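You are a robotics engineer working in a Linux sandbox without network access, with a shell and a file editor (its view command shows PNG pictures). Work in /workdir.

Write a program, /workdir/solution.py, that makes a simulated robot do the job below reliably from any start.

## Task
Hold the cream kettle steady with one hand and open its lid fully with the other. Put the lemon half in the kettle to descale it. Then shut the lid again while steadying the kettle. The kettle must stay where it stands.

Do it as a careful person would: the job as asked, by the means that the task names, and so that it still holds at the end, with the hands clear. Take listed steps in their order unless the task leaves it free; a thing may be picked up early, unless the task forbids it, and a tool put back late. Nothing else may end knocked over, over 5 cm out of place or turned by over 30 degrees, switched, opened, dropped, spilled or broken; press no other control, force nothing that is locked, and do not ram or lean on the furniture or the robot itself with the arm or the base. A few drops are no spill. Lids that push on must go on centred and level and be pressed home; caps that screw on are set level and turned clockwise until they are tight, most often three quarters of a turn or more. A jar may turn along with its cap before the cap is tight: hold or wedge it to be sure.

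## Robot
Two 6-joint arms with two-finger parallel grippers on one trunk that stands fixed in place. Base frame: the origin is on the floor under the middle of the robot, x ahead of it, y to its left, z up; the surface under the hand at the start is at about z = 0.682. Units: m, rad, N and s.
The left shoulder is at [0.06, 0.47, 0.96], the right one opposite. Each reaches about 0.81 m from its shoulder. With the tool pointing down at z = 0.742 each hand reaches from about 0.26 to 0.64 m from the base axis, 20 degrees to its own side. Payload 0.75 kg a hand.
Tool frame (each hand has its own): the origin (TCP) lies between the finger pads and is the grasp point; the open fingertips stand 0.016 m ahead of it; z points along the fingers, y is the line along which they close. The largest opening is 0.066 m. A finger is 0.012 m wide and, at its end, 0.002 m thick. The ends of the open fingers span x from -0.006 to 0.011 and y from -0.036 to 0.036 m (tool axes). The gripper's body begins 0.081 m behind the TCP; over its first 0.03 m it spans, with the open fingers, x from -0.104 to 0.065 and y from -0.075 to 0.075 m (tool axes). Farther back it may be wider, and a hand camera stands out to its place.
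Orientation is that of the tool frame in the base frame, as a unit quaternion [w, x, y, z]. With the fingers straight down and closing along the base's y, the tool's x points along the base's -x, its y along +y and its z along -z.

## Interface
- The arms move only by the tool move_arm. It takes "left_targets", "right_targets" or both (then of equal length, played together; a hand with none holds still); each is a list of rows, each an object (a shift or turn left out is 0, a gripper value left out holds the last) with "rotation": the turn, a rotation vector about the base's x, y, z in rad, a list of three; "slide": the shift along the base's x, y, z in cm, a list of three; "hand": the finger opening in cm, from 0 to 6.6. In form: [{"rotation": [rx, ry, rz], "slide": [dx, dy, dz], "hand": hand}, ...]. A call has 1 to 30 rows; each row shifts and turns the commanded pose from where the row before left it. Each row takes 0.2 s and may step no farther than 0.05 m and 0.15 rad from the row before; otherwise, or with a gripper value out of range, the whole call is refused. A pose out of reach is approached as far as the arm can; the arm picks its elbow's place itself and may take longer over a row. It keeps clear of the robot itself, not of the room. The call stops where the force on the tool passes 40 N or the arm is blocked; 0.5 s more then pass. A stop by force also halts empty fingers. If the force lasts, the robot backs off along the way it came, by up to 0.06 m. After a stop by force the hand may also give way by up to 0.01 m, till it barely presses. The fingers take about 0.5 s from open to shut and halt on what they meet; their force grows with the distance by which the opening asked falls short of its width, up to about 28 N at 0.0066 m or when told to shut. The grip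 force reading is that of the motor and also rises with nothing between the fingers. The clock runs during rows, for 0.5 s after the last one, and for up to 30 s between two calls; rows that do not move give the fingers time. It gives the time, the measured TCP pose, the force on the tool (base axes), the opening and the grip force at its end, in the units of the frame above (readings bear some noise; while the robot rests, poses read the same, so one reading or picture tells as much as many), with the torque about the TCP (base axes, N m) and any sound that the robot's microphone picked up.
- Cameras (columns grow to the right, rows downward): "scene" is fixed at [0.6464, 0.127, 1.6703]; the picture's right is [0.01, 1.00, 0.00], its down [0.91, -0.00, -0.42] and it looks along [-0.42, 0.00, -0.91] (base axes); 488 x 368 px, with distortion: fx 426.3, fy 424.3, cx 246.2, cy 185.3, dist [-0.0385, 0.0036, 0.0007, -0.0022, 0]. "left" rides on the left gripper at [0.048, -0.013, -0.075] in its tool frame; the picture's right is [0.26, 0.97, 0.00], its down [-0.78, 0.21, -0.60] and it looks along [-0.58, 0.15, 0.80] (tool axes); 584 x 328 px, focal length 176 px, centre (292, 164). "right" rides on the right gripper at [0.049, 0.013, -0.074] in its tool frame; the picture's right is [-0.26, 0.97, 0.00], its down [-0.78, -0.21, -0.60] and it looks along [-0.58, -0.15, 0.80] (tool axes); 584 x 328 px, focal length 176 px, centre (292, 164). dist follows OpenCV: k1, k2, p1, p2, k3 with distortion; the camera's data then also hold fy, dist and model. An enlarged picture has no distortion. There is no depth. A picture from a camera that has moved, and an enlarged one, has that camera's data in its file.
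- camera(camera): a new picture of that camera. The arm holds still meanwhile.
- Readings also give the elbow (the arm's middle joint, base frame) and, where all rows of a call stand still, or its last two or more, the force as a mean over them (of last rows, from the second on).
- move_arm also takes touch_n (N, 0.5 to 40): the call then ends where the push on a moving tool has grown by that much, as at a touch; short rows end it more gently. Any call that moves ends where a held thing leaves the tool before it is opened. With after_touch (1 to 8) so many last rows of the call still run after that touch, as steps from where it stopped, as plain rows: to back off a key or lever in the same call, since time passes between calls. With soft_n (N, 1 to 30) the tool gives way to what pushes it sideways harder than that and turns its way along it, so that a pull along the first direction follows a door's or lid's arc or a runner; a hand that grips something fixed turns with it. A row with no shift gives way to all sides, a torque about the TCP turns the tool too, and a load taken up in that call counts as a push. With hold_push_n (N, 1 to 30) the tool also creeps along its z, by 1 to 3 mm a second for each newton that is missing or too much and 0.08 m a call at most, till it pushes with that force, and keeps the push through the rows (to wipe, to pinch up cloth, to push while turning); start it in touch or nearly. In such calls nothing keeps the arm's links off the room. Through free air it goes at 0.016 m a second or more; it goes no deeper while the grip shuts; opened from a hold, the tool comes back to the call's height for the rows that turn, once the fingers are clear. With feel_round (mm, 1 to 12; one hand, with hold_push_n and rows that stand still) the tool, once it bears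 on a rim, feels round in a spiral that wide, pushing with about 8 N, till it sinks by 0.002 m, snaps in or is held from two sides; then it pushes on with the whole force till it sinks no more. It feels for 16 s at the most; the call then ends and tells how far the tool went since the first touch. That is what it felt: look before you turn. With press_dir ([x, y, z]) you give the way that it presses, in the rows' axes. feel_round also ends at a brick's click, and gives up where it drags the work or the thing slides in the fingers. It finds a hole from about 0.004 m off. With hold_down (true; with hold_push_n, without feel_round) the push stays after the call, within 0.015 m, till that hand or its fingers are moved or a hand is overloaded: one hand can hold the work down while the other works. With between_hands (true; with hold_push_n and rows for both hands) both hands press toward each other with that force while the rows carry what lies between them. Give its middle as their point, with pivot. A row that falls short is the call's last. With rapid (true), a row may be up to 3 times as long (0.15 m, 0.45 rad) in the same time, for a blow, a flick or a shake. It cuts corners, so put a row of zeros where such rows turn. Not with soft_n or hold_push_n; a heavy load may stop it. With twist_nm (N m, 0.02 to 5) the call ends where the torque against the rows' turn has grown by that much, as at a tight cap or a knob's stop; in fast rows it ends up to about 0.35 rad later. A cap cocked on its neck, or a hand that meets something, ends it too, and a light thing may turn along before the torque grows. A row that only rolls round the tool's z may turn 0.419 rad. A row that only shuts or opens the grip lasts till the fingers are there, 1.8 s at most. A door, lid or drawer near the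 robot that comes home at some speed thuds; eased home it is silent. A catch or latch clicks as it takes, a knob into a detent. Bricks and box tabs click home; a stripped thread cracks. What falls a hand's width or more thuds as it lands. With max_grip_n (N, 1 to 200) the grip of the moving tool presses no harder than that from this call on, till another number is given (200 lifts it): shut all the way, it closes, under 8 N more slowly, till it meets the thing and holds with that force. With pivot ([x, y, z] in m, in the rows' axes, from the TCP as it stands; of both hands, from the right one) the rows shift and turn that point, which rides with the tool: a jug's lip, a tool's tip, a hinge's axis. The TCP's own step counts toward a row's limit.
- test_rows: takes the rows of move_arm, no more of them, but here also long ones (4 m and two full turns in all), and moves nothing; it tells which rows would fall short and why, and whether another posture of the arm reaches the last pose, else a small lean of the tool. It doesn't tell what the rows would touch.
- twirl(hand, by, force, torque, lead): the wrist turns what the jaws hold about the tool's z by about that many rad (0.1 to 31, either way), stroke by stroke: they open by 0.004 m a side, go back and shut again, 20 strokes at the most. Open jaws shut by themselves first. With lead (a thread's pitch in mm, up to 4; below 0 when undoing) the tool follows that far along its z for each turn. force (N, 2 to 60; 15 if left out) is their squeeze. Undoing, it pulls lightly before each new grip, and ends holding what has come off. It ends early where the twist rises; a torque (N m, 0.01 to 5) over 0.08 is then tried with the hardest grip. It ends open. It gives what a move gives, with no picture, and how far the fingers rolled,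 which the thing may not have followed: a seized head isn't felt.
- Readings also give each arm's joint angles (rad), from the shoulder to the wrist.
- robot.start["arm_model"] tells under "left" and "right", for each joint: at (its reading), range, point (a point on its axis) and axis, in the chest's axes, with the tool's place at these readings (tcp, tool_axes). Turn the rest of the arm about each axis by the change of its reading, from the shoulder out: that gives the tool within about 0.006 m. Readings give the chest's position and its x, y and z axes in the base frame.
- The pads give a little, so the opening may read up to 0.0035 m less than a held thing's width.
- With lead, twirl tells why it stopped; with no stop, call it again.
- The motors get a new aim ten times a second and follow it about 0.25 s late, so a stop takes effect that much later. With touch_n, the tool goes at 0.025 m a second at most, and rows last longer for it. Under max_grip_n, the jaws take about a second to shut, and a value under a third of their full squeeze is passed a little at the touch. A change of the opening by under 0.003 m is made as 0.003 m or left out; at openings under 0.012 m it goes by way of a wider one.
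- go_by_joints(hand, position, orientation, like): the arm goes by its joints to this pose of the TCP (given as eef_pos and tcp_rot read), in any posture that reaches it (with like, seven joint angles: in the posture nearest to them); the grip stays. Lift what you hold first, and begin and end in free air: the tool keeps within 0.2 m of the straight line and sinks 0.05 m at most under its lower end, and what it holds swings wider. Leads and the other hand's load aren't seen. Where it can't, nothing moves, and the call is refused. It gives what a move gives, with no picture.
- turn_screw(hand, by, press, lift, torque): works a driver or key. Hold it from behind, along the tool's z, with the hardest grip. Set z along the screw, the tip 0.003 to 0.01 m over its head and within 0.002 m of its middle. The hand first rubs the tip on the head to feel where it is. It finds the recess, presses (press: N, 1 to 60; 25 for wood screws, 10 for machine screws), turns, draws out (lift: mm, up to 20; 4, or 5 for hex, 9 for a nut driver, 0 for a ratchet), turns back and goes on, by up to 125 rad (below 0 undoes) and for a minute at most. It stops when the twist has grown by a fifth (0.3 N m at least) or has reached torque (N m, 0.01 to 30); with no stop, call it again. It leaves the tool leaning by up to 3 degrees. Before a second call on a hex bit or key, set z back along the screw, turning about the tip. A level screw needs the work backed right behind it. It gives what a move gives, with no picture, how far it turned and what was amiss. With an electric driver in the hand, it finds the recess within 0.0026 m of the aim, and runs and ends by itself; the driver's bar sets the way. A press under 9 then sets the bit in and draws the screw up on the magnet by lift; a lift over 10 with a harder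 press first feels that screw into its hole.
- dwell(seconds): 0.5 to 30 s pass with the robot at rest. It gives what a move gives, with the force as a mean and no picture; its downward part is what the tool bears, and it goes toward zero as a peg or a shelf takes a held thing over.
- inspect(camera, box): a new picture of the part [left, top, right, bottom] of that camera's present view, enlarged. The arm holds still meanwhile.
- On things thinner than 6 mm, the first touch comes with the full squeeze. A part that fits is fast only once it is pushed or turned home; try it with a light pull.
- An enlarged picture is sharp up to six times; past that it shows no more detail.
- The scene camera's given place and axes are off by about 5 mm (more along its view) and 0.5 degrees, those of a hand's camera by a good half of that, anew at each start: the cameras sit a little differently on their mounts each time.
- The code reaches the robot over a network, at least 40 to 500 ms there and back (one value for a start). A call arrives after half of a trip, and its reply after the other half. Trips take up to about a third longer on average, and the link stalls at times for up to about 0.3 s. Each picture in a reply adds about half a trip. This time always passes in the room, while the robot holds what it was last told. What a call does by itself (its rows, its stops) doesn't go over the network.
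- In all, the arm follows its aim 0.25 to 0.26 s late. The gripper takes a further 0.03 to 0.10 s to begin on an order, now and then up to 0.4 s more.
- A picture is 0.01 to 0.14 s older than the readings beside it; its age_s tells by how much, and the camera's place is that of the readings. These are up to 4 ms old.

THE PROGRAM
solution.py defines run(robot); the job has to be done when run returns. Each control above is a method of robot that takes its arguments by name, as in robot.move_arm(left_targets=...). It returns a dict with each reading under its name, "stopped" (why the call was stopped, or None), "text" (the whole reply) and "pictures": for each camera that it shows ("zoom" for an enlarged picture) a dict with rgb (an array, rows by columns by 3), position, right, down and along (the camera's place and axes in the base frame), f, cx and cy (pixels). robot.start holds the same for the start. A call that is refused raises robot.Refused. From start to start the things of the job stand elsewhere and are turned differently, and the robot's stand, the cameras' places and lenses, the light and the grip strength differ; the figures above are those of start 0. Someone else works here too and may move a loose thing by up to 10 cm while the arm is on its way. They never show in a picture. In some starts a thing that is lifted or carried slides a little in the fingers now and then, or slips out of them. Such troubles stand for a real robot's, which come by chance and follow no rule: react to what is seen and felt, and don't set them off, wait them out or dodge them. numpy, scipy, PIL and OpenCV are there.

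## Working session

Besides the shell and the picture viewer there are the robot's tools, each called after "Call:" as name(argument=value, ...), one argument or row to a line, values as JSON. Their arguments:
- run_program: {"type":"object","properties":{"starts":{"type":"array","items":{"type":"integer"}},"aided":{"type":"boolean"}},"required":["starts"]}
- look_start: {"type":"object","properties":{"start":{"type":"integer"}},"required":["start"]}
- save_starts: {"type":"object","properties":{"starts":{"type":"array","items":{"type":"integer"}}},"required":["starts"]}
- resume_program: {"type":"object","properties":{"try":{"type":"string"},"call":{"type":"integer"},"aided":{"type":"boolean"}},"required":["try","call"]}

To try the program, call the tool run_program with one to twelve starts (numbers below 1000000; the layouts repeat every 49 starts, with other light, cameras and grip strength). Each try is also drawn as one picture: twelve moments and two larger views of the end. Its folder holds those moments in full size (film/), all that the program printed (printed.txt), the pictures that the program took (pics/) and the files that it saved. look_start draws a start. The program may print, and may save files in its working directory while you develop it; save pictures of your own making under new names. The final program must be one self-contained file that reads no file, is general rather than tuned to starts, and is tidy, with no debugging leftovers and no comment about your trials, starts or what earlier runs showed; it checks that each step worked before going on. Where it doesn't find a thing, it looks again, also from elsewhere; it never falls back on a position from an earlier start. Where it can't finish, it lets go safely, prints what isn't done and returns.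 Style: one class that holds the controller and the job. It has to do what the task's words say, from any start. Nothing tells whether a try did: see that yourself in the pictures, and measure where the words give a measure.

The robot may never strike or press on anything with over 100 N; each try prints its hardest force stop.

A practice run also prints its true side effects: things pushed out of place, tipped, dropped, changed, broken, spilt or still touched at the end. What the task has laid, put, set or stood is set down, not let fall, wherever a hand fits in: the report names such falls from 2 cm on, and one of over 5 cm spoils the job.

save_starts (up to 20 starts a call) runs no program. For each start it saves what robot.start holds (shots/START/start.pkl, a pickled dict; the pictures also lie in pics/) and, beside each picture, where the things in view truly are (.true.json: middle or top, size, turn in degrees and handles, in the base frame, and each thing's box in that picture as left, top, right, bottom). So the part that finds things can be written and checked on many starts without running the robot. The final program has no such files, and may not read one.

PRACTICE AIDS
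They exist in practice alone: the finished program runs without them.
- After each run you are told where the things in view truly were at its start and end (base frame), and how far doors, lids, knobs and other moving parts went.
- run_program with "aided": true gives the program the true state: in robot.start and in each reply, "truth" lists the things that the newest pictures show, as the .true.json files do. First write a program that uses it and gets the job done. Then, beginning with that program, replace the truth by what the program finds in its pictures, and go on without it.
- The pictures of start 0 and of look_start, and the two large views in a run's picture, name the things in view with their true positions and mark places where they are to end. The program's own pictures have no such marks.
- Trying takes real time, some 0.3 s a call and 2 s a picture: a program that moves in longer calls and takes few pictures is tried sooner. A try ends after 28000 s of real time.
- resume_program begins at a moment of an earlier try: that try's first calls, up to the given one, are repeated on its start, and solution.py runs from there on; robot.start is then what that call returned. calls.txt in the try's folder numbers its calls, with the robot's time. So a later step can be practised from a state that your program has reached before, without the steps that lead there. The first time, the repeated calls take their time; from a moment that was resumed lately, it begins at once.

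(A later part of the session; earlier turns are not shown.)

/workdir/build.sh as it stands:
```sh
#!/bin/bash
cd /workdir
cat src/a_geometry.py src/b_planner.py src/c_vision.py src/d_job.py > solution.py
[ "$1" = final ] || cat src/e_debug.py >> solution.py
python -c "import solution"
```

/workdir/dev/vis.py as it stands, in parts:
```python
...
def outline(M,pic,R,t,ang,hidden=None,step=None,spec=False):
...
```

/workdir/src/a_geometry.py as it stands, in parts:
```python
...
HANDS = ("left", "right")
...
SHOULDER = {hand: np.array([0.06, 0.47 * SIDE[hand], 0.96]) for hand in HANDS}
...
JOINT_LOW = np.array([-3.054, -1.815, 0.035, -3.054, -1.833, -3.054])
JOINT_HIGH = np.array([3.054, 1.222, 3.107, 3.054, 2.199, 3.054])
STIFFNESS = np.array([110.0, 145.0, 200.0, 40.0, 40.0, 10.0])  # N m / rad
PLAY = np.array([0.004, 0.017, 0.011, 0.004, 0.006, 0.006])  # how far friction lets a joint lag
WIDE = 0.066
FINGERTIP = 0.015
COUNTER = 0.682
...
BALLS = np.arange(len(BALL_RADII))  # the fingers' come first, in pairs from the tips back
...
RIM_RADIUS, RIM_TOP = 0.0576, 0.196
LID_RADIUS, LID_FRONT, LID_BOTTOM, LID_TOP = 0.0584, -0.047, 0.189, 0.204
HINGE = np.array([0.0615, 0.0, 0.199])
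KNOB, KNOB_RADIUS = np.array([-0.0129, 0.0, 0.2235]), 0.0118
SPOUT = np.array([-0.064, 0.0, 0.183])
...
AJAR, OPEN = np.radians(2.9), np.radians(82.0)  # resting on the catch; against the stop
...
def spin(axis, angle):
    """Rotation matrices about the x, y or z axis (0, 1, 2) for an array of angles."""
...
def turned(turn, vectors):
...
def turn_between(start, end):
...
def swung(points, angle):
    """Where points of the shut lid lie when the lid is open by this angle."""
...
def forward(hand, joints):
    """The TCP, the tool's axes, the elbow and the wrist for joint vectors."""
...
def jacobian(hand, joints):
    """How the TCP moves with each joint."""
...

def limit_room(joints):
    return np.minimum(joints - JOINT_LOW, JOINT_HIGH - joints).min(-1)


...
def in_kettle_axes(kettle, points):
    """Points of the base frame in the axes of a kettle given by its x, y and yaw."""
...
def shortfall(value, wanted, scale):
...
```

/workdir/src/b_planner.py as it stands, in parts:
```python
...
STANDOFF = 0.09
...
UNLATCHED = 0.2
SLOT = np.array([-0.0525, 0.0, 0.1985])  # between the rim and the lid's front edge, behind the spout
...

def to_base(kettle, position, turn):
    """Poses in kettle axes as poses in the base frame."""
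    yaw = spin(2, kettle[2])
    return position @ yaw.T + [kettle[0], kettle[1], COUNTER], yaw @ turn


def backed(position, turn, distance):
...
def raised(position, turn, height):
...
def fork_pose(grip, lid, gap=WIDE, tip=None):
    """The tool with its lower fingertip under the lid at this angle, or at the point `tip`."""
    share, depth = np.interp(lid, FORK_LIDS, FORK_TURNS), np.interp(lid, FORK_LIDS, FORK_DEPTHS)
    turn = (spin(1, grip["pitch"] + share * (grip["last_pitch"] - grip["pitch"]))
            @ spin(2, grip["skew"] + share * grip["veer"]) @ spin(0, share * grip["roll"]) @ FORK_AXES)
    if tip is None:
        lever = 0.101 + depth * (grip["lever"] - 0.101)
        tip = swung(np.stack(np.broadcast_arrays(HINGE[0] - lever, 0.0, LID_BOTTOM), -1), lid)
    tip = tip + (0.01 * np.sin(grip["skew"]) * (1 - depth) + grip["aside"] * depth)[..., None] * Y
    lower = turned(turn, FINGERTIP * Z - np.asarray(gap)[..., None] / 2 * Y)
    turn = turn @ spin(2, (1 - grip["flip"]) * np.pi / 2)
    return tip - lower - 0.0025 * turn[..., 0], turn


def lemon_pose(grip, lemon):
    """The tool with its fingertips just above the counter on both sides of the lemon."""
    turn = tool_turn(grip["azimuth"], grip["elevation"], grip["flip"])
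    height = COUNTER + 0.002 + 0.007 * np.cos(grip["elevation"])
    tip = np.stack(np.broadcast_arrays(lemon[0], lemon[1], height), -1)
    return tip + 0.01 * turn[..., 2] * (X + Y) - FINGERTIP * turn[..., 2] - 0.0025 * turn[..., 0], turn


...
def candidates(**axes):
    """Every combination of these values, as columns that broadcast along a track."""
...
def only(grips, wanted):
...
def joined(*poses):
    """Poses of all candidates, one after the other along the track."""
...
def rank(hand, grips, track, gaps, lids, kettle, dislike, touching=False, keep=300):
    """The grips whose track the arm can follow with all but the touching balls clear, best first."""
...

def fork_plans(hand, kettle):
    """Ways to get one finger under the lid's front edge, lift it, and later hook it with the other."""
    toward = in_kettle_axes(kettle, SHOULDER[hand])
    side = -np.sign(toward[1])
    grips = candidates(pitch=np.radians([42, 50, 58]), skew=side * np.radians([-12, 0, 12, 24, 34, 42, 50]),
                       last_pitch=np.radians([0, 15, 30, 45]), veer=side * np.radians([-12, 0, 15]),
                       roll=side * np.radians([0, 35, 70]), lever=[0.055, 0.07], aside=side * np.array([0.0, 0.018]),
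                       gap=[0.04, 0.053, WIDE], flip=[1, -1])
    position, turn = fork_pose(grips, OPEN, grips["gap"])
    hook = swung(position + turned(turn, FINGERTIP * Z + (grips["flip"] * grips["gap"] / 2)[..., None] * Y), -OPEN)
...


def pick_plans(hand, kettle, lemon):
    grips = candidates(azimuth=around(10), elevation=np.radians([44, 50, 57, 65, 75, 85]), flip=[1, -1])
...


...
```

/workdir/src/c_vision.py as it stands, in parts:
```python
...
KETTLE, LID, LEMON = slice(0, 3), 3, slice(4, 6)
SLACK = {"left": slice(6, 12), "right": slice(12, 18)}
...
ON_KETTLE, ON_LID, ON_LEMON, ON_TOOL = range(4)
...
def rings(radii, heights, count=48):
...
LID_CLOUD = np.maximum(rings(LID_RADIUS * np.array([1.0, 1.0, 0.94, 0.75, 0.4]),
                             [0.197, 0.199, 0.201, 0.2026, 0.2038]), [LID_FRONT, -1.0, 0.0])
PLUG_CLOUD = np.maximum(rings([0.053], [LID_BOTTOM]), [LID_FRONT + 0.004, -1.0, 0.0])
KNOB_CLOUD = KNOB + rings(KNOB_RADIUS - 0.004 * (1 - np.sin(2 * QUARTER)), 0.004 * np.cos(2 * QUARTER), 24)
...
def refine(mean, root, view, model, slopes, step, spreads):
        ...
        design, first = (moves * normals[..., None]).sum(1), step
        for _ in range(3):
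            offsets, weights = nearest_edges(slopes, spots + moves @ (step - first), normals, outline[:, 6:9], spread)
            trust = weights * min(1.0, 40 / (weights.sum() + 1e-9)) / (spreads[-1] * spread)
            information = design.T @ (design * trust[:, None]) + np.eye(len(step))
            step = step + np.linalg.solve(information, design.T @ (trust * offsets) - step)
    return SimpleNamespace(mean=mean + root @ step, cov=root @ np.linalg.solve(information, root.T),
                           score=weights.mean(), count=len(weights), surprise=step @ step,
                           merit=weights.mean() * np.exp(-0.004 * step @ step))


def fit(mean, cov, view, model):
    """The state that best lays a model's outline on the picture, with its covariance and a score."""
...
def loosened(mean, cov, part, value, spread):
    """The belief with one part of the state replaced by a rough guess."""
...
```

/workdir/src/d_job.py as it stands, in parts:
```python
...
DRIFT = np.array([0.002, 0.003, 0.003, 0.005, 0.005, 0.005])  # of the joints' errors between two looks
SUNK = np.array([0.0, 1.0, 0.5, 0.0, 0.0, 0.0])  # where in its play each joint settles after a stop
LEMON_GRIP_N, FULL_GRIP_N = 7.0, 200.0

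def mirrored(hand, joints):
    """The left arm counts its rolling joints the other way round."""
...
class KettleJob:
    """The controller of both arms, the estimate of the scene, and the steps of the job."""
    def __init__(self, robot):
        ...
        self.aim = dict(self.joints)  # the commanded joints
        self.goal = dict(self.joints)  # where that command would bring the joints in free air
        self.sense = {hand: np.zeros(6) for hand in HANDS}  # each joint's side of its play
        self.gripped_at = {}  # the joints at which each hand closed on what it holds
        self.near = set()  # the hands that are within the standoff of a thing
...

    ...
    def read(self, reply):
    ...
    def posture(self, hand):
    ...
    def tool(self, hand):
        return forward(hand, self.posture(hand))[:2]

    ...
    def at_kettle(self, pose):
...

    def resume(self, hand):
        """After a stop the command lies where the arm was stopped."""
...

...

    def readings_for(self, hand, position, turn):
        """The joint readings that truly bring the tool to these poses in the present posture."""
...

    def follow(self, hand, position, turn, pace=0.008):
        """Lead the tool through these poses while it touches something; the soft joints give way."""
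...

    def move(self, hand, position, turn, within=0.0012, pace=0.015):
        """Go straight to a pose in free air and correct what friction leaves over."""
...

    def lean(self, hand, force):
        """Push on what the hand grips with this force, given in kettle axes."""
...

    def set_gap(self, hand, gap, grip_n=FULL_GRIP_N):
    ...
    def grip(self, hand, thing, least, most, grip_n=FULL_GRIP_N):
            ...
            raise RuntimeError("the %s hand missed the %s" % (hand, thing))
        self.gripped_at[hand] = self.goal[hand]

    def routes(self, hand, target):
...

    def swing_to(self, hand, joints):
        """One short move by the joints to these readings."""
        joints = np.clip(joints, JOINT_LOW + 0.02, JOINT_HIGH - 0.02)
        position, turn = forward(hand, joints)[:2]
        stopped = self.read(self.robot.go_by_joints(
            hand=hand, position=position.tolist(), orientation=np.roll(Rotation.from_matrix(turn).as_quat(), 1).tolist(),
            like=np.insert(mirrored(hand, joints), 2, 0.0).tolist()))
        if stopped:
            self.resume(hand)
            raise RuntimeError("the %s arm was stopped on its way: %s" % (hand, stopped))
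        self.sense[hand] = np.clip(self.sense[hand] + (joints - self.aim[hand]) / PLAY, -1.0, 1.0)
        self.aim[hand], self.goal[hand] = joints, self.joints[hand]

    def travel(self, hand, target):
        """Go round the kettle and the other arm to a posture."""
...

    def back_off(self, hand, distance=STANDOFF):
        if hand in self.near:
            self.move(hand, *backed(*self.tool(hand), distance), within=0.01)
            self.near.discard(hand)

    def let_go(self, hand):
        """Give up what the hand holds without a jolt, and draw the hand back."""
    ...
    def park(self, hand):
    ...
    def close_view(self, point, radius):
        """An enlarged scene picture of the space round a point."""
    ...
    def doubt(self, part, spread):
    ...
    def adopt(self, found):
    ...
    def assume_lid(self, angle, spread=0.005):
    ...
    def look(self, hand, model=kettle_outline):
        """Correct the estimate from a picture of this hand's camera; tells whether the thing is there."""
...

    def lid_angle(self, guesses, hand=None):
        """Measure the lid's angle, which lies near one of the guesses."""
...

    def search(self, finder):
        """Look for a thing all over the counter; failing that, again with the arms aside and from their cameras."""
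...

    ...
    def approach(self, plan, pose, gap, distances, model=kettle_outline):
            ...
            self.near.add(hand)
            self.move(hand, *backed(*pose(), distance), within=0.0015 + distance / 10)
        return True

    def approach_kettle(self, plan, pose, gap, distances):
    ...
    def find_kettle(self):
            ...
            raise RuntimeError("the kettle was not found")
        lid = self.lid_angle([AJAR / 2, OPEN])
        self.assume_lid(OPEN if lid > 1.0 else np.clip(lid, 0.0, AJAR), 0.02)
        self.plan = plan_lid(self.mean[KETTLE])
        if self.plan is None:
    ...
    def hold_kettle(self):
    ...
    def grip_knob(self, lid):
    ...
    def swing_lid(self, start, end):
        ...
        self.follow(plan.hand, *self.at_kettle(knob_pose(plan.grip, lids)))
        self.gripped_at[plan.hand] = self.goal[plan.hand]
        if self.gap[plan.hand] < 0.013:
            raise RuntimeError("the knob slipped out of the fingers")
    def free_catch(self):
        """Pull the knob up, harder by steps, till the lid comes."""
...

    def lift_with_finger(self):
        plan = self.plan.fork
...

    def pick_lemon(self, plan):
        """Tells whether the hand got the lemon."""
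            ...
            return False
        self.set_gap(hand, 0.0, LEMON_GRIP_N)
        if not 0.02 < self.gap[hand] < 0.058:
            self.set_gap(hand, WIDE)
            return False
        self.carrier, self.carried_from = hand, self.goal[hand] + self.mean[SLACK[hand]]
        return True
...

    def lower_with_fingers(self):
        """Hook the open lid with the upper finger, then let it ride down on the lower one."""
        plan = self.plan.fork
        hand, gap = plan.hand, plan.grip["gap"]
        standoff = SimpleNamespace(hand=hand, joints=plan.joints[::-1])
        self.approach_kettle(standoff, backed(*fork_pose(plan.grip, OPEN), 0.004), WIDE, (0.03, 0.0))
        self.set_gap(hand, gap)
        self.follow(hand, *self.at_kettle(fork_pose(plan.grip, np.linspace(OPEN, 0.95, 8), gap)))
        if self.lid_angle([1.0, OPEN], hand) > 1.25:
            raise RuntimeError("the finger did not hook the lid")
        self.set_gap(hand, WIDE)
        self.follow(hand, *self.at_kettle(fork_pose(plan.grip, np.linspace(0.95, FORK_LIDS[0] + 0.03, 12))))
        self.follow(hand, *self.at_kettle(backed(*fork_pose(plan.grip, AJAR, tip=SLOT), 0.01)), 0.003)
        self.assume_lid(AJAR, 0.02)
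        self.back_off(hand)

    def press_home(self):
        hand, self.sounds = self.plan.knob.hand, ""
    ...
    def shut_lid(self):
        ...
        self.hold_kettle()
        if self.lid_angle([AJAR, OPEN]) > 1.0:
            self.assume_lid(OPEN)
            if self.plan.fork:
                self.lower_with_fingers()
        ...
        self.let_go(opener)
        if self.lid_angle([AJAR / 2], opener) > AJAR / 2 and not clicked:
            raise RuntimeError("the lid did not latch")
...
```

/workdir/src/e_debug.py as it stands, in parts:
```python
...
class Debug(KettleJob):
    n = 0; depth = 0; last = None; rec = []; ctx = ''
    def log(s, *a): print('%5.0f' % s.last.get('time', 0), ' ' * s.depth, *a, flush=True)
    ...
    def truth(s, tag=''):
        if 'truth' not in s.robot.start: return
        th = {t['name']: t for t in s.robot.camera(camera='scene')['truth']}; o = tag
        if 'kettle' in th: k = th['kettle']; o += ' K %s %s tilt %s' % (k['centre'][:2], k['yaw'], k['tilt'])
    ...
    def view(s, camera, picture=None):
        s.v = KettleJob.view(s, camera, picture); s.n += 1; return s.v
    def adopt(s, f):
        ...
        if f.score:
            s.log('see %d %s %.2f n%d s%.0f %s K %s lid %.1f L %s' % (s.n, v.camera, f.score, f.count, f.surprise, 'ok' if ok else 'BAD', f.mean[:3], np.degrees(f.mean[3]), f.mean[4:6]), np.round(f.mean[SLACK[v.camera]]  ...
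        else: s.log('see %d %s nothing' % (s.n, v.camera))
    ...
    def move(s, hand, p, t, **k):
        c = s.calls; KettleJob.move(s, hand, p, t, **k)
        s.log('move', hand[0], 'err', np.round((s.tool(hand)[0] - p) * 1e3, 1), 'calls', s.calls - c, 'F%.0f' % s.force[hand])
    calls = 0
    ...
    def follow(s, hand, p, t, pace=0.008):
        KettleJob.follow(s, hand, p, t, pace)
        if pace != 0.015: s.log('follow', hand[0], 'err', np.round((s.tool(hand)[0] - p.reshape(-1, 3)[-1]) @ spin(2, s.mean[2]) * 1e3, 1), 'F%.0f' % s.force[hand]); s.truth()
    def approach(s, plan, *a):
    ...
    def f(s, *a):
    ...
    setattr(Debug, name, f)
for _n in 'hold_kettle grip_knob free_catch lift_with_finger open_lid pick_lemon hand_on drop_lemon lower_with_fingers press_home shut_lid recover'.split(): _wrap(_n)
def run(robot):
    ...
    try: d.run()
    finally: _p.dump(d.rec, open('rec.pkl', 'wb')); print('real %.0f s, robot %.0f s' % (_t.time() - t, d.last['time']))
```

View /tmp/m.png

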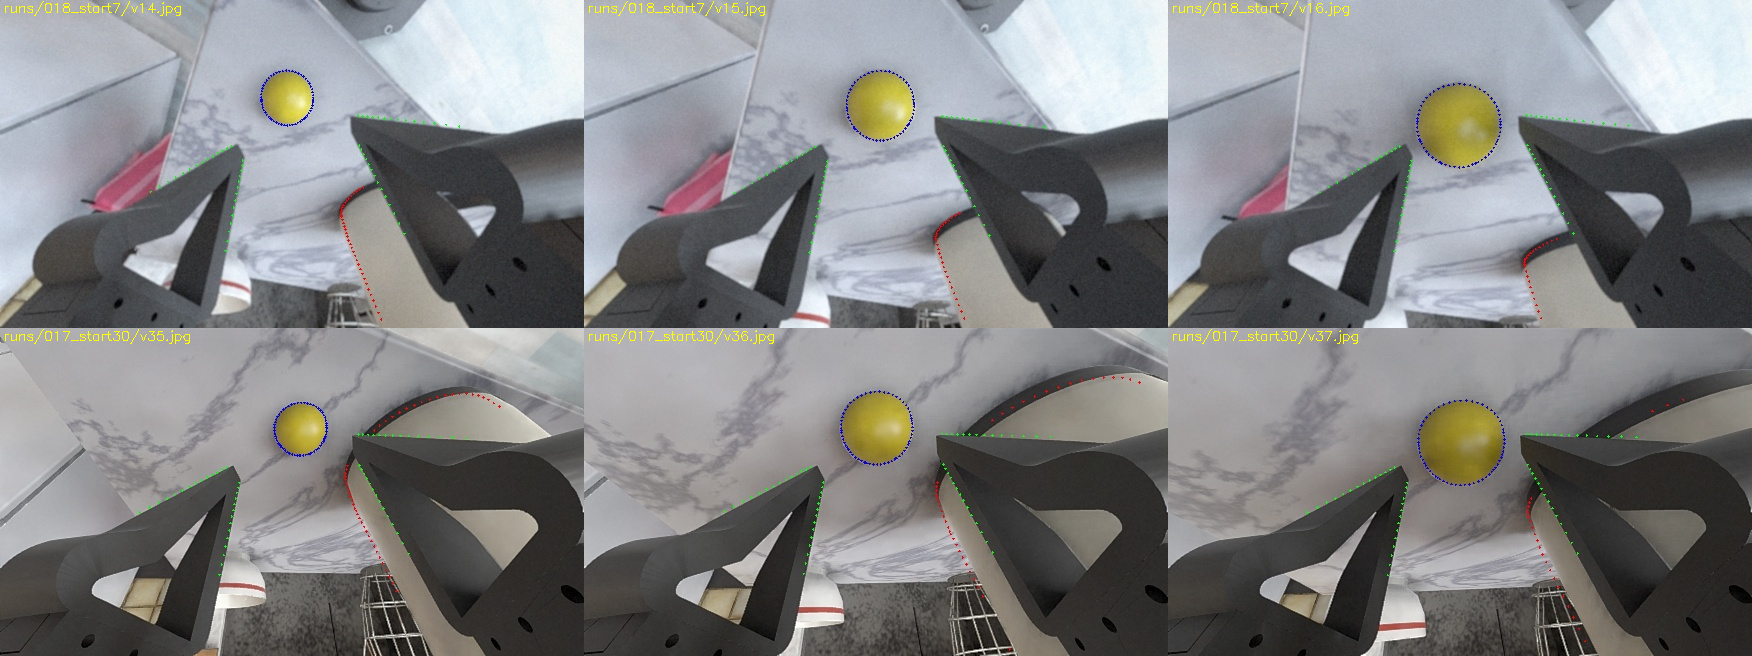

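```bash
cd /workdir; python - <<'E'
p='src/a_geometry.py'; s=open(p).read()
s=s.replace("PLAY = np.array([0.004, 0.017, 0.011, 0.004, 0.006, 0.006])  # how far friction lets a joint lag\n","")
s=s.replace("LID_RADIUS, LID_FRONT, LID_BOTTOM, LID_TOP = 0.0584, -0.047, 0.189, 0.204","LID_RADIUS, LID_FRONT, LID_BOTTOM, LID_TOP = 0.0584, -0.047, 0.1925, 0.204")
s=s.replace("np.array([-0.0129, 0.0, 0.2235]), 0.0118","np.array([-0.0135, 0.0, 0.2225]), 0.0118")
s=s.replace('''def limit_room(joints):''','''def lag(hand, joints):
    """How far each joint's command leads its reading: a share for the weight, and friction's either way."""
    position, turn, elbow, wrist = forward(hand, joints)
    outward = turned(spin(2, joints[0]), X)
    about_elbow = (0.8 * wrist + 0.9 * (position - 0.1 * turn[:, 2]) - 1.7 * elbow) @ outward
    about_shoulder = about_elbow + 2.7 * (elbow - SHOULDER[hand]) @ outward
    return (np.array([0.0, -0.0028 - 0.0242 * about_shoulder, 0.0015 - 0.0125 * about_elbow, 0.0, -0.0007, 0.0]),
            np.array([0.0035, 0.0098 + 0.0109 * about_shoulder, 0.0088, 0.003, 0.005, 0.003]))


def limit_room(joints):''')
open(p,'w').write(s)

p='src/c_vision.py'; s=open(p).read()
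s=s.replace("[0.197, 0.199, 0.201, 0.2026, 0.2038]","[0.197, 0.199, 0.2015, 0.2038, 0.206]")
s=s.replace("rings([0.053], [LID_BOTTOM])","rings([0.052], [LID_BOTTOM])")
s=s.replace('''                           score=weights.mean(), count=len(weights), surprise=step @ step,''','''                           score=weights.mean(), count=len(weights), surprise=step @ step,
                           lid_weights=weights[outline[:, 9] == ON_LID],''')
open(p,'w').write(s)

p='src/b_planner.py'; s=open(p).read()
old=s[s.index("SLOT = "):s.index("def to_base")]
new='''SLOT = np.array([-0.0495, 0.0, 0.1985])  # between the rim and the lid's front edge, behind the spout
FORK_AXES = np.stack([Y, Z, X], 1)  # level, pointing at the handle, one finger above the other
FORK_LIDS = np.radians([-2.0, 12.0, 24.0, 35.0, 46.0, 65.0, 83.0])
FORK_TURNS = [0.0, 0.08, 0.25, 0.4, 0.55, 0.85, 1.0]  # shares of the way from the first pose to the last
FORK_DEPTHS = [0.0, 0.0, 0.12, 0.55, 1.0, 1.0, 1.0]
FIRST_LEVER = 0.097  # from the hinge to the fingertip when it has just got under the lid


'''
s=s.replace(old,new)
s=s.replace("lever = 0.101 + depth * (grip[\"lever\"] - 0.101)","lever = FIRST_LEVER + depth * (grip[\"lever\"] - FIRST_LEVER)")
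old=s[s.index("def fork_plans"):s.index("def pick_plans")]
new='''def hook_hold(grips, lids):
    """How far the upper finger reaches over the lid's edge, and the angle by which the lid can lag behind it."""
    position, turn = fork_pose(grips, lids, grips["gap"])
    tip = position + turned(turn, FINGERTIP * Z + (grips["flip"] * grips["gap"] / 2)[..., None] * Y)
    finger = swung(tip[..., None, :] - np.linspace(0.0, 0.06, 13)[:, None] * turn[..., None, :, 2], -lids[:, None])
    overlap = np.minimum(LID_RADIUS - np.hypot(finger[..., 0], finger[..., 1]), finger[..., 0] - LID_FRONT)
    angles = (finger[..., 2] - LID_TOP) / np.maximum(HINGE[0] - finger[..., 0], 0.01)
    return overlap[..., 0], np.where(overlap > 0, angles, 1.0).min(-1)


def fork_plans(hand, kettle):
    """Ways to get one finger under the lid's front edge, lift it, and later hook it with the other."""
    toward = in_kettle_axes(kettle, SHOULDER[hand])
    side = -np.sign(toward[1])
    grips = candidates(pitch=np.radians([38, 46, 54]), skew=side * np.radians([-12, 0, 12, 24, 34, 42, 50]),
                       last_pitch=np.radians([15, 30, 42, 54]), veer=side * np.radians([-12, 0, 15]),
                       roll=side * np.radians([0, 30, 60]), lever=[0.042, 0.055], aside=side * np.array([0.0, 0.018]),
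                       gap=[0.042, 0.05, 0.058, WIDE], flip=[1, -1])
    hooked = FORK_LIDS[-3:]
    overlap, play = hook_hold(grips, hooked)
    overlap, last_play = overlap.min(1, keepdims=True), play[:, :1]
    wanted = (overlap > 0.009) & (play.min(1, keepdims=True) > 0.04) & (last_play < 0.36)
    dislike = ((grips["skew"] / 0.45) ** 2 + ((grips["pitch"] - 0.8) / 0.2) ** 2 + (grips["roll"] / 1.0) ** 2
               + (grips["veer"] / 0.6) ** 2 + shortfall(overlap, 0.02, 0.007) + shortfall(-last_play, -0.25, 0.07))
    grips, dislike = only(grips, wanted), dislike[wanted][:, None]
    entry = fork_pose(grips, FORK_LIDS[:1], tip=SLOT)
    last = fork_pose(grips, FORK_LIDS[-1:])
    track = joined(backed(*entry, STANDOFF), entry, fork_pose(grips, FORK_LIDS),
                   fork_pose(grips, hooked[::-2], grips["gap"]), fork_pose(grips, hooked[-1:], grips["gap"]),
                   backed(*last, 0.04), backed(*last, STANDOFF))
    lids = np.clip(np.r_[AJAR, AJAR, FORK_LIDS, hooked[::-2], OPEN, OPEN, OPEN], AJAR, OPEN)
    gaps = np.where(np.isin(np.arange(len(lids)), [9, 10]), grips["gap"], WIDE)
    lower_finger = (BALLS < 18) & (BALLS % 2 == (grips["flip"] > 0))
    return rank(hand, grips, to_base(kettle, *track), gaps, lids, kettle, dislike, lower_finger)


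'''
s=s.replace(old,new)
s=s.replace("height = COUNTER + 0.002 + 0.007 * np.cos(grip[\"elevation\"])","height = COUNTER + 0.004 + 0.007 * np.cos(grip[\"elevation\"])")
open(p,'w').write(s)

p='src/d_job.py'; s=open(p).read()
s=s.replace("SUNK = np.array([0.0, 1.0, 0.5, 0.0, 0.0, 0.0])  # where in its play each joint settles after a stop\n","")
s=s.replace('''        self.goal = dict(self.joints)  # where that command would bring the joints in free air
        self.sense = {hand: np.zeros(6) for hand in HANDS}  # each joint's side of its play
''','')
old=s[s.index("    def resume(self"):s.index("    def readings_for")]
new='''    def strain(self, hand):
        """How far something holds the tool back, beyond what weight and friction explain."""
        joints = self.joints[hand]
        sag, play = lag(hand, joints)
        lead = self.aim[hand] - joints - sag
        return jacobian(hand, joints) @ (lead - np.clip(lead, -play, play))

    def drive(self, hand, goals, pace):
        """Command the joints through these readings, ahead by their lag; tells why it stopped."""
        aims, here = [self.aim[hand]], self.joints[hand]
        for goal in goals:
            (sag, play), step = lag(hand, goal), goal - here
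            moving = np.abs(step) > 0.0015
            aim = goal + sag + np.where(moving, np.sign(step) * play, np.clip(aims[-1] - goal - sag, -play, play))
            start, here = aim - step * moving, np.where(moving, goal, here)
            for first, last, stride in ((aims[-1], start, 0.03), (start, aim, pace)):
                length = np.linalg.norm(np.subtract(*forward(hand, np.array([first, last]))[0]))
                count = max(length / stride, np.abs(last - first).sum() / 0.08)
                aims += list(np.linspace(first, last, int(count + (0.5 if last is start else 1.0)) + 1)[1:])
        self.aim[hand] = aims[-1]
        positions, turns = forward(hand, np.array(aims))[:2]
        rows = [{"slide": (100 * slide).tolist(), "rotation": turn_between(before, after).tolist()}
                for slide, before, after in zip(np.diff(positions, axis=0), turns, turns[1:])]
        for first in range(0, len(rows), 30):
            stopped = self.read(self.robot.move_arm(**{hand + "_targets": rows[first:first + 30]}))
            if stopped:
                self.aim[hand] = self.joints[hand]
                return stopped
        return None

'''
s=s.replace(old,new)
old=s[s.index("    def move(self"):s.index("    def lean(self")]
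new='''    def move(self, hand, position, turn, within=0.01, pace=0.015):
        """Go straight to a pose and correct what is left over, unless something is in the way."""
        start, start_turn = self.tool(hand)
        shares = np.linspace(0.0, 1.0, int(np.linalg.norm(position - start) / 0.03) + 2)[1:, None]
        turns = Rotation.from_rotvec(shares * turn_between(start_turn, turn)).as_matrix() @ start_turn
        self.follow(hand, start + shares * (position - start), turns, pace)
        for _ in range(3):
            miss = position - self.tool(hand)[0]
            if np.linalg.norm(miss) < within or np.linalg.norm(self.strain(hand)) > 0.004:
                break
            step = np.linalg.solve(jacobian(hand, self.posture(hand))[:, :3], miss)
            self.drive(hand, [self.joints[hand] + np.pad(np.clip(step, -0.03, 0.03), (0, 3))], pace)
        if np.linalg.norm(position - self.tool(hand)[0]) > within + 0.008:
            raise RuntimeError("the %s hand did not get to its place" % hand)

'''
s=s.replace(old,new)
s=s.replace("self.gripped_at[hand] = self.goal[hand]\n","self.gripped_at[hand] = self.joints[hand]\n")
s=s.replace("        self.gripped_at[plan.hand] = self.goal[plan.hand]\n","        self.gripped_at[plan.hand] = self.joints[plan.hand]\n")
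s=s.replace("self.goal[hand] + self.mean[SLACK[hand]]","self.posture(hand)")
old=s[s.index("    def swing_to(self"):s.index("    def travel(self")]
new='''    def swing_to(self, hand, joints):
        """One short move by the joints to these readings."""
        sag, play = lag(hand, joints)
        aim = np.clip(joints + sag + np.sign(joints - self.joints[hand]) * play, JOINT_LOW + 0.02, JOINT_HIGH - 0.02)
        position, turn = forward(hand, aim)[:2]
        stopped = self.read(self.robot.go_by_joints(
            hand=hand, position=position.tolist(), orientation=np.roll(Rotation.from_matrix(turn).as_quat(), 1).tolist(),
            like=np.insert(mirrored(hand, aim), 2, 0.0).tolist()))
        self.aim[hand] = self.joints[hand] if stopped else aim
        if stopped:
            raise RuntimeError("the %s arm was stopped on its way: %s" % (hand, stopped))

'''
s=s.replace(old,new)
s=s.replace("self.move(hand, *backed(*self.tool(hand), distance), within=0.01)","self.move(hand, *backed(*self.tool(hand), distance))")
s=s.replace("within=0.0015 + distance / 10)","within=0.0025 + distance / 10)")
s=s.replace('''        self.set_gap(hand, 0.0, LEMON_GRIP_N)
        if not 0.02''','''        for _ in range(3):
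            if np.linalg.norm(self.strain(hand)) > 0.005 or self.gap[hand] < WIDE - 0.001:
                self.move(hand, *raised(*self.tool(hand), 0.002))
            self.set_gap(hand, 0.0, LEMON_GRIP_N)
            if self.gap[hand] < 0.058:
                break
        if not 0.02''')
old=s[s.index("    def lower_with_fingers"):s.index("    def press_home")]
new='''    def lower_with_fingers(self):
        """Hook the open lid with the upper finger, then let it ride down on the lower one."""
        plan = self.plan.fork
        hand, gap = plan.hand, plan.grip["gap"]
        standoff = SimpleNamespace(hand=hand, joints=plan.joints[::-1])
        self.approach_kettle(standoff, backed(*fork_pose(plan.grip, OPEN, gap), 0.003), WIDE, (0.045, 0.0))
        self.set_gap(hand, gap)
        self.follow(hand, *self.at_kettle(fork_pose(plan.grip, np.linspace(OPEN, FORK_LIDS[-3], 8)[1:], gap)))
        self.set_gap(hand, WIDE)
        self.follow(hand, *self.at_kettle(fork_pose(plan.grip, np.linspace(FORK_LIDS[-3], FORK_LIDS[0], 12)[1:])))
        self.follow(hand, *self.at_kettle(backed(*fork_pose(plan.grip, FORK_LIDS[0], tip=SLOT), 0.01)), 0.004)
        self.assume_lid(AJAR, 0.02)
        self.back_off(hand)
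        if self.lid_is_open():
            raise RuntimeError("the finger did not hook the lid")

'''
s=s.replace(old,new)
old=s[s.index("    def lid_angle(self"):s.index("    def search(self")]
new='''    def kettle_view(self):
        return self.close_view(self.at_kettle((np.array([0.02, 0.0, 0.17]), np.eye(3)))[0], 0.19)

    def lid_is_open(self):
        """The mouth is as dark as the lid, so it is the outline of the upright lid that tells."""
        view = self.kettle_view()
        self.doubt(KETTLE, [0.001, 0.001, 0.015])
        upright = fit(*loosened(self.mean, self.cov, LID, OPEN, 0.02), view, kettle_outline)
        if upright.score and upright.lid_weights.size >= 15 and upright.lid_weights.mean() > 0.3 and self.adopt(upright):
            self.assume_lid(OPEN)
            return True
        if not self.adopt(fit(*loosened(self.mean, self.cov, LID, min(self.mean[LID], AJAR), 0.02), view, kettle_outline)):
            raise RuntimeError("the lid cannot be seen")
        return False

    def lid_angle(self, hand, guess, spread):
        """Measure the lid's angle with this hand's camera."""
        self.assume_lid(guess, spread)
        self.look(hand)
        return self.mean[LID]

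'''
s=s.replace(old,new)
s=s.replace('''        lid = self.lid_angle([AJAR / 2, OPEN])
        self.assume_lid(OPEN if lid > 1.0 else np.clip(lid, 0.0, AJAR), 0.02)
''','''        if not self.lid_is_open():
            self.assume_lid(np.clip(self.mean[LID], 0.0, AJAR), 0.02)
''')
old=s[s.index("    def lift_with_finger"):s.index("    def pick_lemon")]
new='''    def get_under_lid(self):
        """Slip the lower finger into the slot in front of the lid; where it is held back, aim lower or higher."""
        plan = self.plan.fork
        hand = plan.hand
        entry, under = fork_pose(plan.grip, FORK_LIDS[0], tip=SLOT), fork_pose(plan.grip, FORK_LIDS[0])
        self.approach_kettle(plan, backed(*entry, 0.012), WIDE, (0.025, 0.0))
        for shift in (0.0, 0.003, -0.003, 0.006):
            shift = shift * plan.grip["flip"] * entry[1][:, 1]
            self.look(hand)
            self.move(hand, *self.at_kettle(backed(entry[0] + shift, entry[1], 0.006)), within=0.0015)
            inside = self.at_kettle((under[0] + shift, under[1]))
            self.follow(hand, *inside, 0.004)
            if (inside[0] - self.tool(hand)[0]) @ inside[1][:, 2] < 0.004:
                return
            self.move(hand, *self.at_kettle(backed(*entry, 0.014)))
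        raise RuntimeError("the finger did not get under the lid")

    def lift_with_finger(self):
        plan = self.plan.fork
        self.follow(plan.hand, *self.at_kettle(fork_pose(plan.grip, np.linspace(FORK_LIDS[0], FORK_LIDS[2], 7)[1:])))
        self.follow(plan.hand, *self.at_kettle(fork_pose(plan.grip, np.linspace(FORK_LIDS[2], FORK_LIDS[-1], 12)[1:])))
        self.assume_lid(OPEN, 0.05)
        self.back_off(plan.hand)

    def open_lid(self):
        if self.mean[LID] > 1.0:
            return
        opener = self.plan.knob.hand
        self.hold_kettle()
        self.grip_knob(self.mean[LID] if self.mean[LID] > AJAR / 2 else 0.0)
        self.free_catch()
        if self.plan.fork:
            self.swing_lid(UNLATCHED, AJAR + 0.03)
            self.assume_lid(AJAR, 0.02)
            self.let_go(opener)
            self.get_under_lid()
            self.lift_with_finger()
        else:
            self.swing_lid(0.1, OPEN + 0.02)
            self.assume_lid(OPEN, 0.05)
            self.let_go(opener)
        self.park(opener)
        if not self.lid_is_open():
            raise RuntimeError("the lid did not stay open")

'''
s=s.replace(old,new)
s=s.replace('''        if self.lid_angle([AJAR, OPEN]) > 1.0:
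            self.assume_lid(OPEN)
''','''        if self.lid_is_open():
''')
s=s.replace("if self.lid_angle([AJAR / 2], opener) > AJAR / 2 and not clicked:","if self.lid_angle(opener, AJAR / 2, 0.03) > AJAR / 2 and not clicked:")
s=s.replace(", within=0.01)",")")
open(p,'w').write(s)

p='src/e_debug.py'; s=open(p).read()
s=s.replace("        s.v = KettleJob.view(s, camera, picture); s.n += 1; return s.v","""        s.v = v = KettleJob.view(s, camera, picture); s.n += 1
        pic = dict(v.picture); pic['rgb'] = cv2.imencode('.png', pic['rgb'])[1]
        s.views.append(dict(n=s.n, camera=camera, picture=pic, joints=dict(s.joints), gaps=dict(s.gap), carrier=s.carrier, mean=s.mean.copy(), cov=s.cov.copy(), truth=s.tr))
        return v""")
s=s.replace("rec = []; ctx = ''","rec = []; ctx = ''; views = []; tr = None")
s=s.replace("for t in s.robot.camera(camera='scene')['truth']}; o = tag","for t in s.robot.camera(camera='scene')['truth']}; o = tag; s.tr = th")
s=s.replace("'ok' if ok else 'BAD',","('ok' if ok else 'BAD') + (' lw%.2f' % f.lid_weights.mean() if f.lid_weights.size else ''),")
s=s.replace("finally: _p.dump(d.rec, open('rec.pkl', 'wb'));","finally: _p.dump(d.rec, open('rec.pkl', 'wb')); _p.dump(d.views, open('views.pkl', 'wb'));")
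s=s.replace("'calls', s.calls - c, 'F%.0f' % s.force[hand])","'calls', s.calls - c, 'F%.0f' % s.force[hand], 'strain %.1f' % (1e3 * np.linalg.norm(s.strain(hand))))")
s=s.replace("1e3, 1), 'F%.0f' % s.force[hand]); s.truth()","1e3, 1), 'F%.0f' % s.force[hand], 'strain', np.round(s.strain(hand) @ spin(2, s.mean[2]) * 1e3, 1)); s.truth()")
s=s.replace("free_catch lift_with_finger","free_catch get_under_lid lift_with_finger")
open(p,'w').write(s)
E
./build.sh; grep -n "self.goal\|self.sense\|PLAY\|resume" src/*.py; cd dev; time python plans.py 1 4 5 8 9 10 30 12 25 3 | cut -c1-200
```

```text
1 3 11.3 H L2.3[8,90,24,-1,0,-3]510 K R0.7[264,30,0,-1]525 F R4.3[38,24,30,0,30,55,0,58,1]534 |- 0 |0 2
4 -53 7.8 H R2.0[16,278,12,1,0,-3]521 K L0.0[192,78,0,1]453 F L1.8[38,-12,42,0,0,55,18,50,-1]421 |3 1 |0 12
5 84 9.8 H L1.0[16,0,36,1,0,-3]478 K R0.1[168,46,0,1]511 F R4.7[38,-12,42,-15,-0,55,-18,50,1]545 |- 5 |1 1
8 22 9.5 H L0.9[8,45,48,1,0,-3]490 K R0.3[192,38,0,1]519 F R4.2[38,0,30,15,30,55,0,58,1]531 |- 0 |0 1
9 -77 10.0 H R3.8[16,308,12,1,0,-3]541 K L0.1[192,55,0,1]496 F L2.1[38,12,42,0,0,55,18,50,1]518 |- 0 |0 -
10 98 10.7 H L1.0[16,352,36,1,0,-3]307 K R0.4[168,38,0,1]525 F R5.4[38,-0,30,-15,-30,55,-0,58,-1]540 |- 2 |0 1
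30 97 9.5 H L1.0[16,352,36,1,0,-3]300 K R0.1[168,46,0,1]506 F R4.5[38,-12,42,-15,-0,55,-18,50,1]541 |4 3 |0 1
12 178 1.5 H R0.9[16,75,12,1,0,-3]439 K L0.6[288,30,1,1]528 F - |- 10 |1 10
25 -13 26.5 H L5.7[10,105,24,-1,0,6]544 K R6.0[264,22,0,1]556 F R10.8[38,50,15,0,60,55,0,50,-1]552 |2 0 |0 5
3 16 22.4 H L2.5[8,90,24,-1,0,-3]520 K R3.8[240,30,0,1]561 F R12.2[46,34,15,15,60,55,0,50,-1]576 |- 1 |0 4
0.9846272468566895
real	0m22.031s
user	0m21.493s
sys	0m0.576s
```

```bash
cd /workdir; python - <<'E'
p='src/d_job.py'; s=open(p).read()
s=s.replace("""            start, here = aim - step * moving, np.where(moving, goal, here)
""","""            start = np.clip(aims[-1], *np.sort([aim - step * moving, aim], axis=0))
            here = np.where(moving, goal, here)
""")
open(p,'w').write(s)
E
./build.sh; cat > dev/brief.py <<'E'
import sys,glob,re
for f in sorted(glob.glob(f'/workdir/runs/{sys.argv[1]}_start*/printed.txt')):
    L=open(f).read().splitlines(); print('==',f.split('/')[-2],L[-1] if L else '')
    for l in L:
        if re.search(sys.argv[2] if len(sys.argv)>2 else r'Setback|!!|Not done|BAD|Traceback|Error',l): print(l[:170])
E
```

```text
(no output)
```

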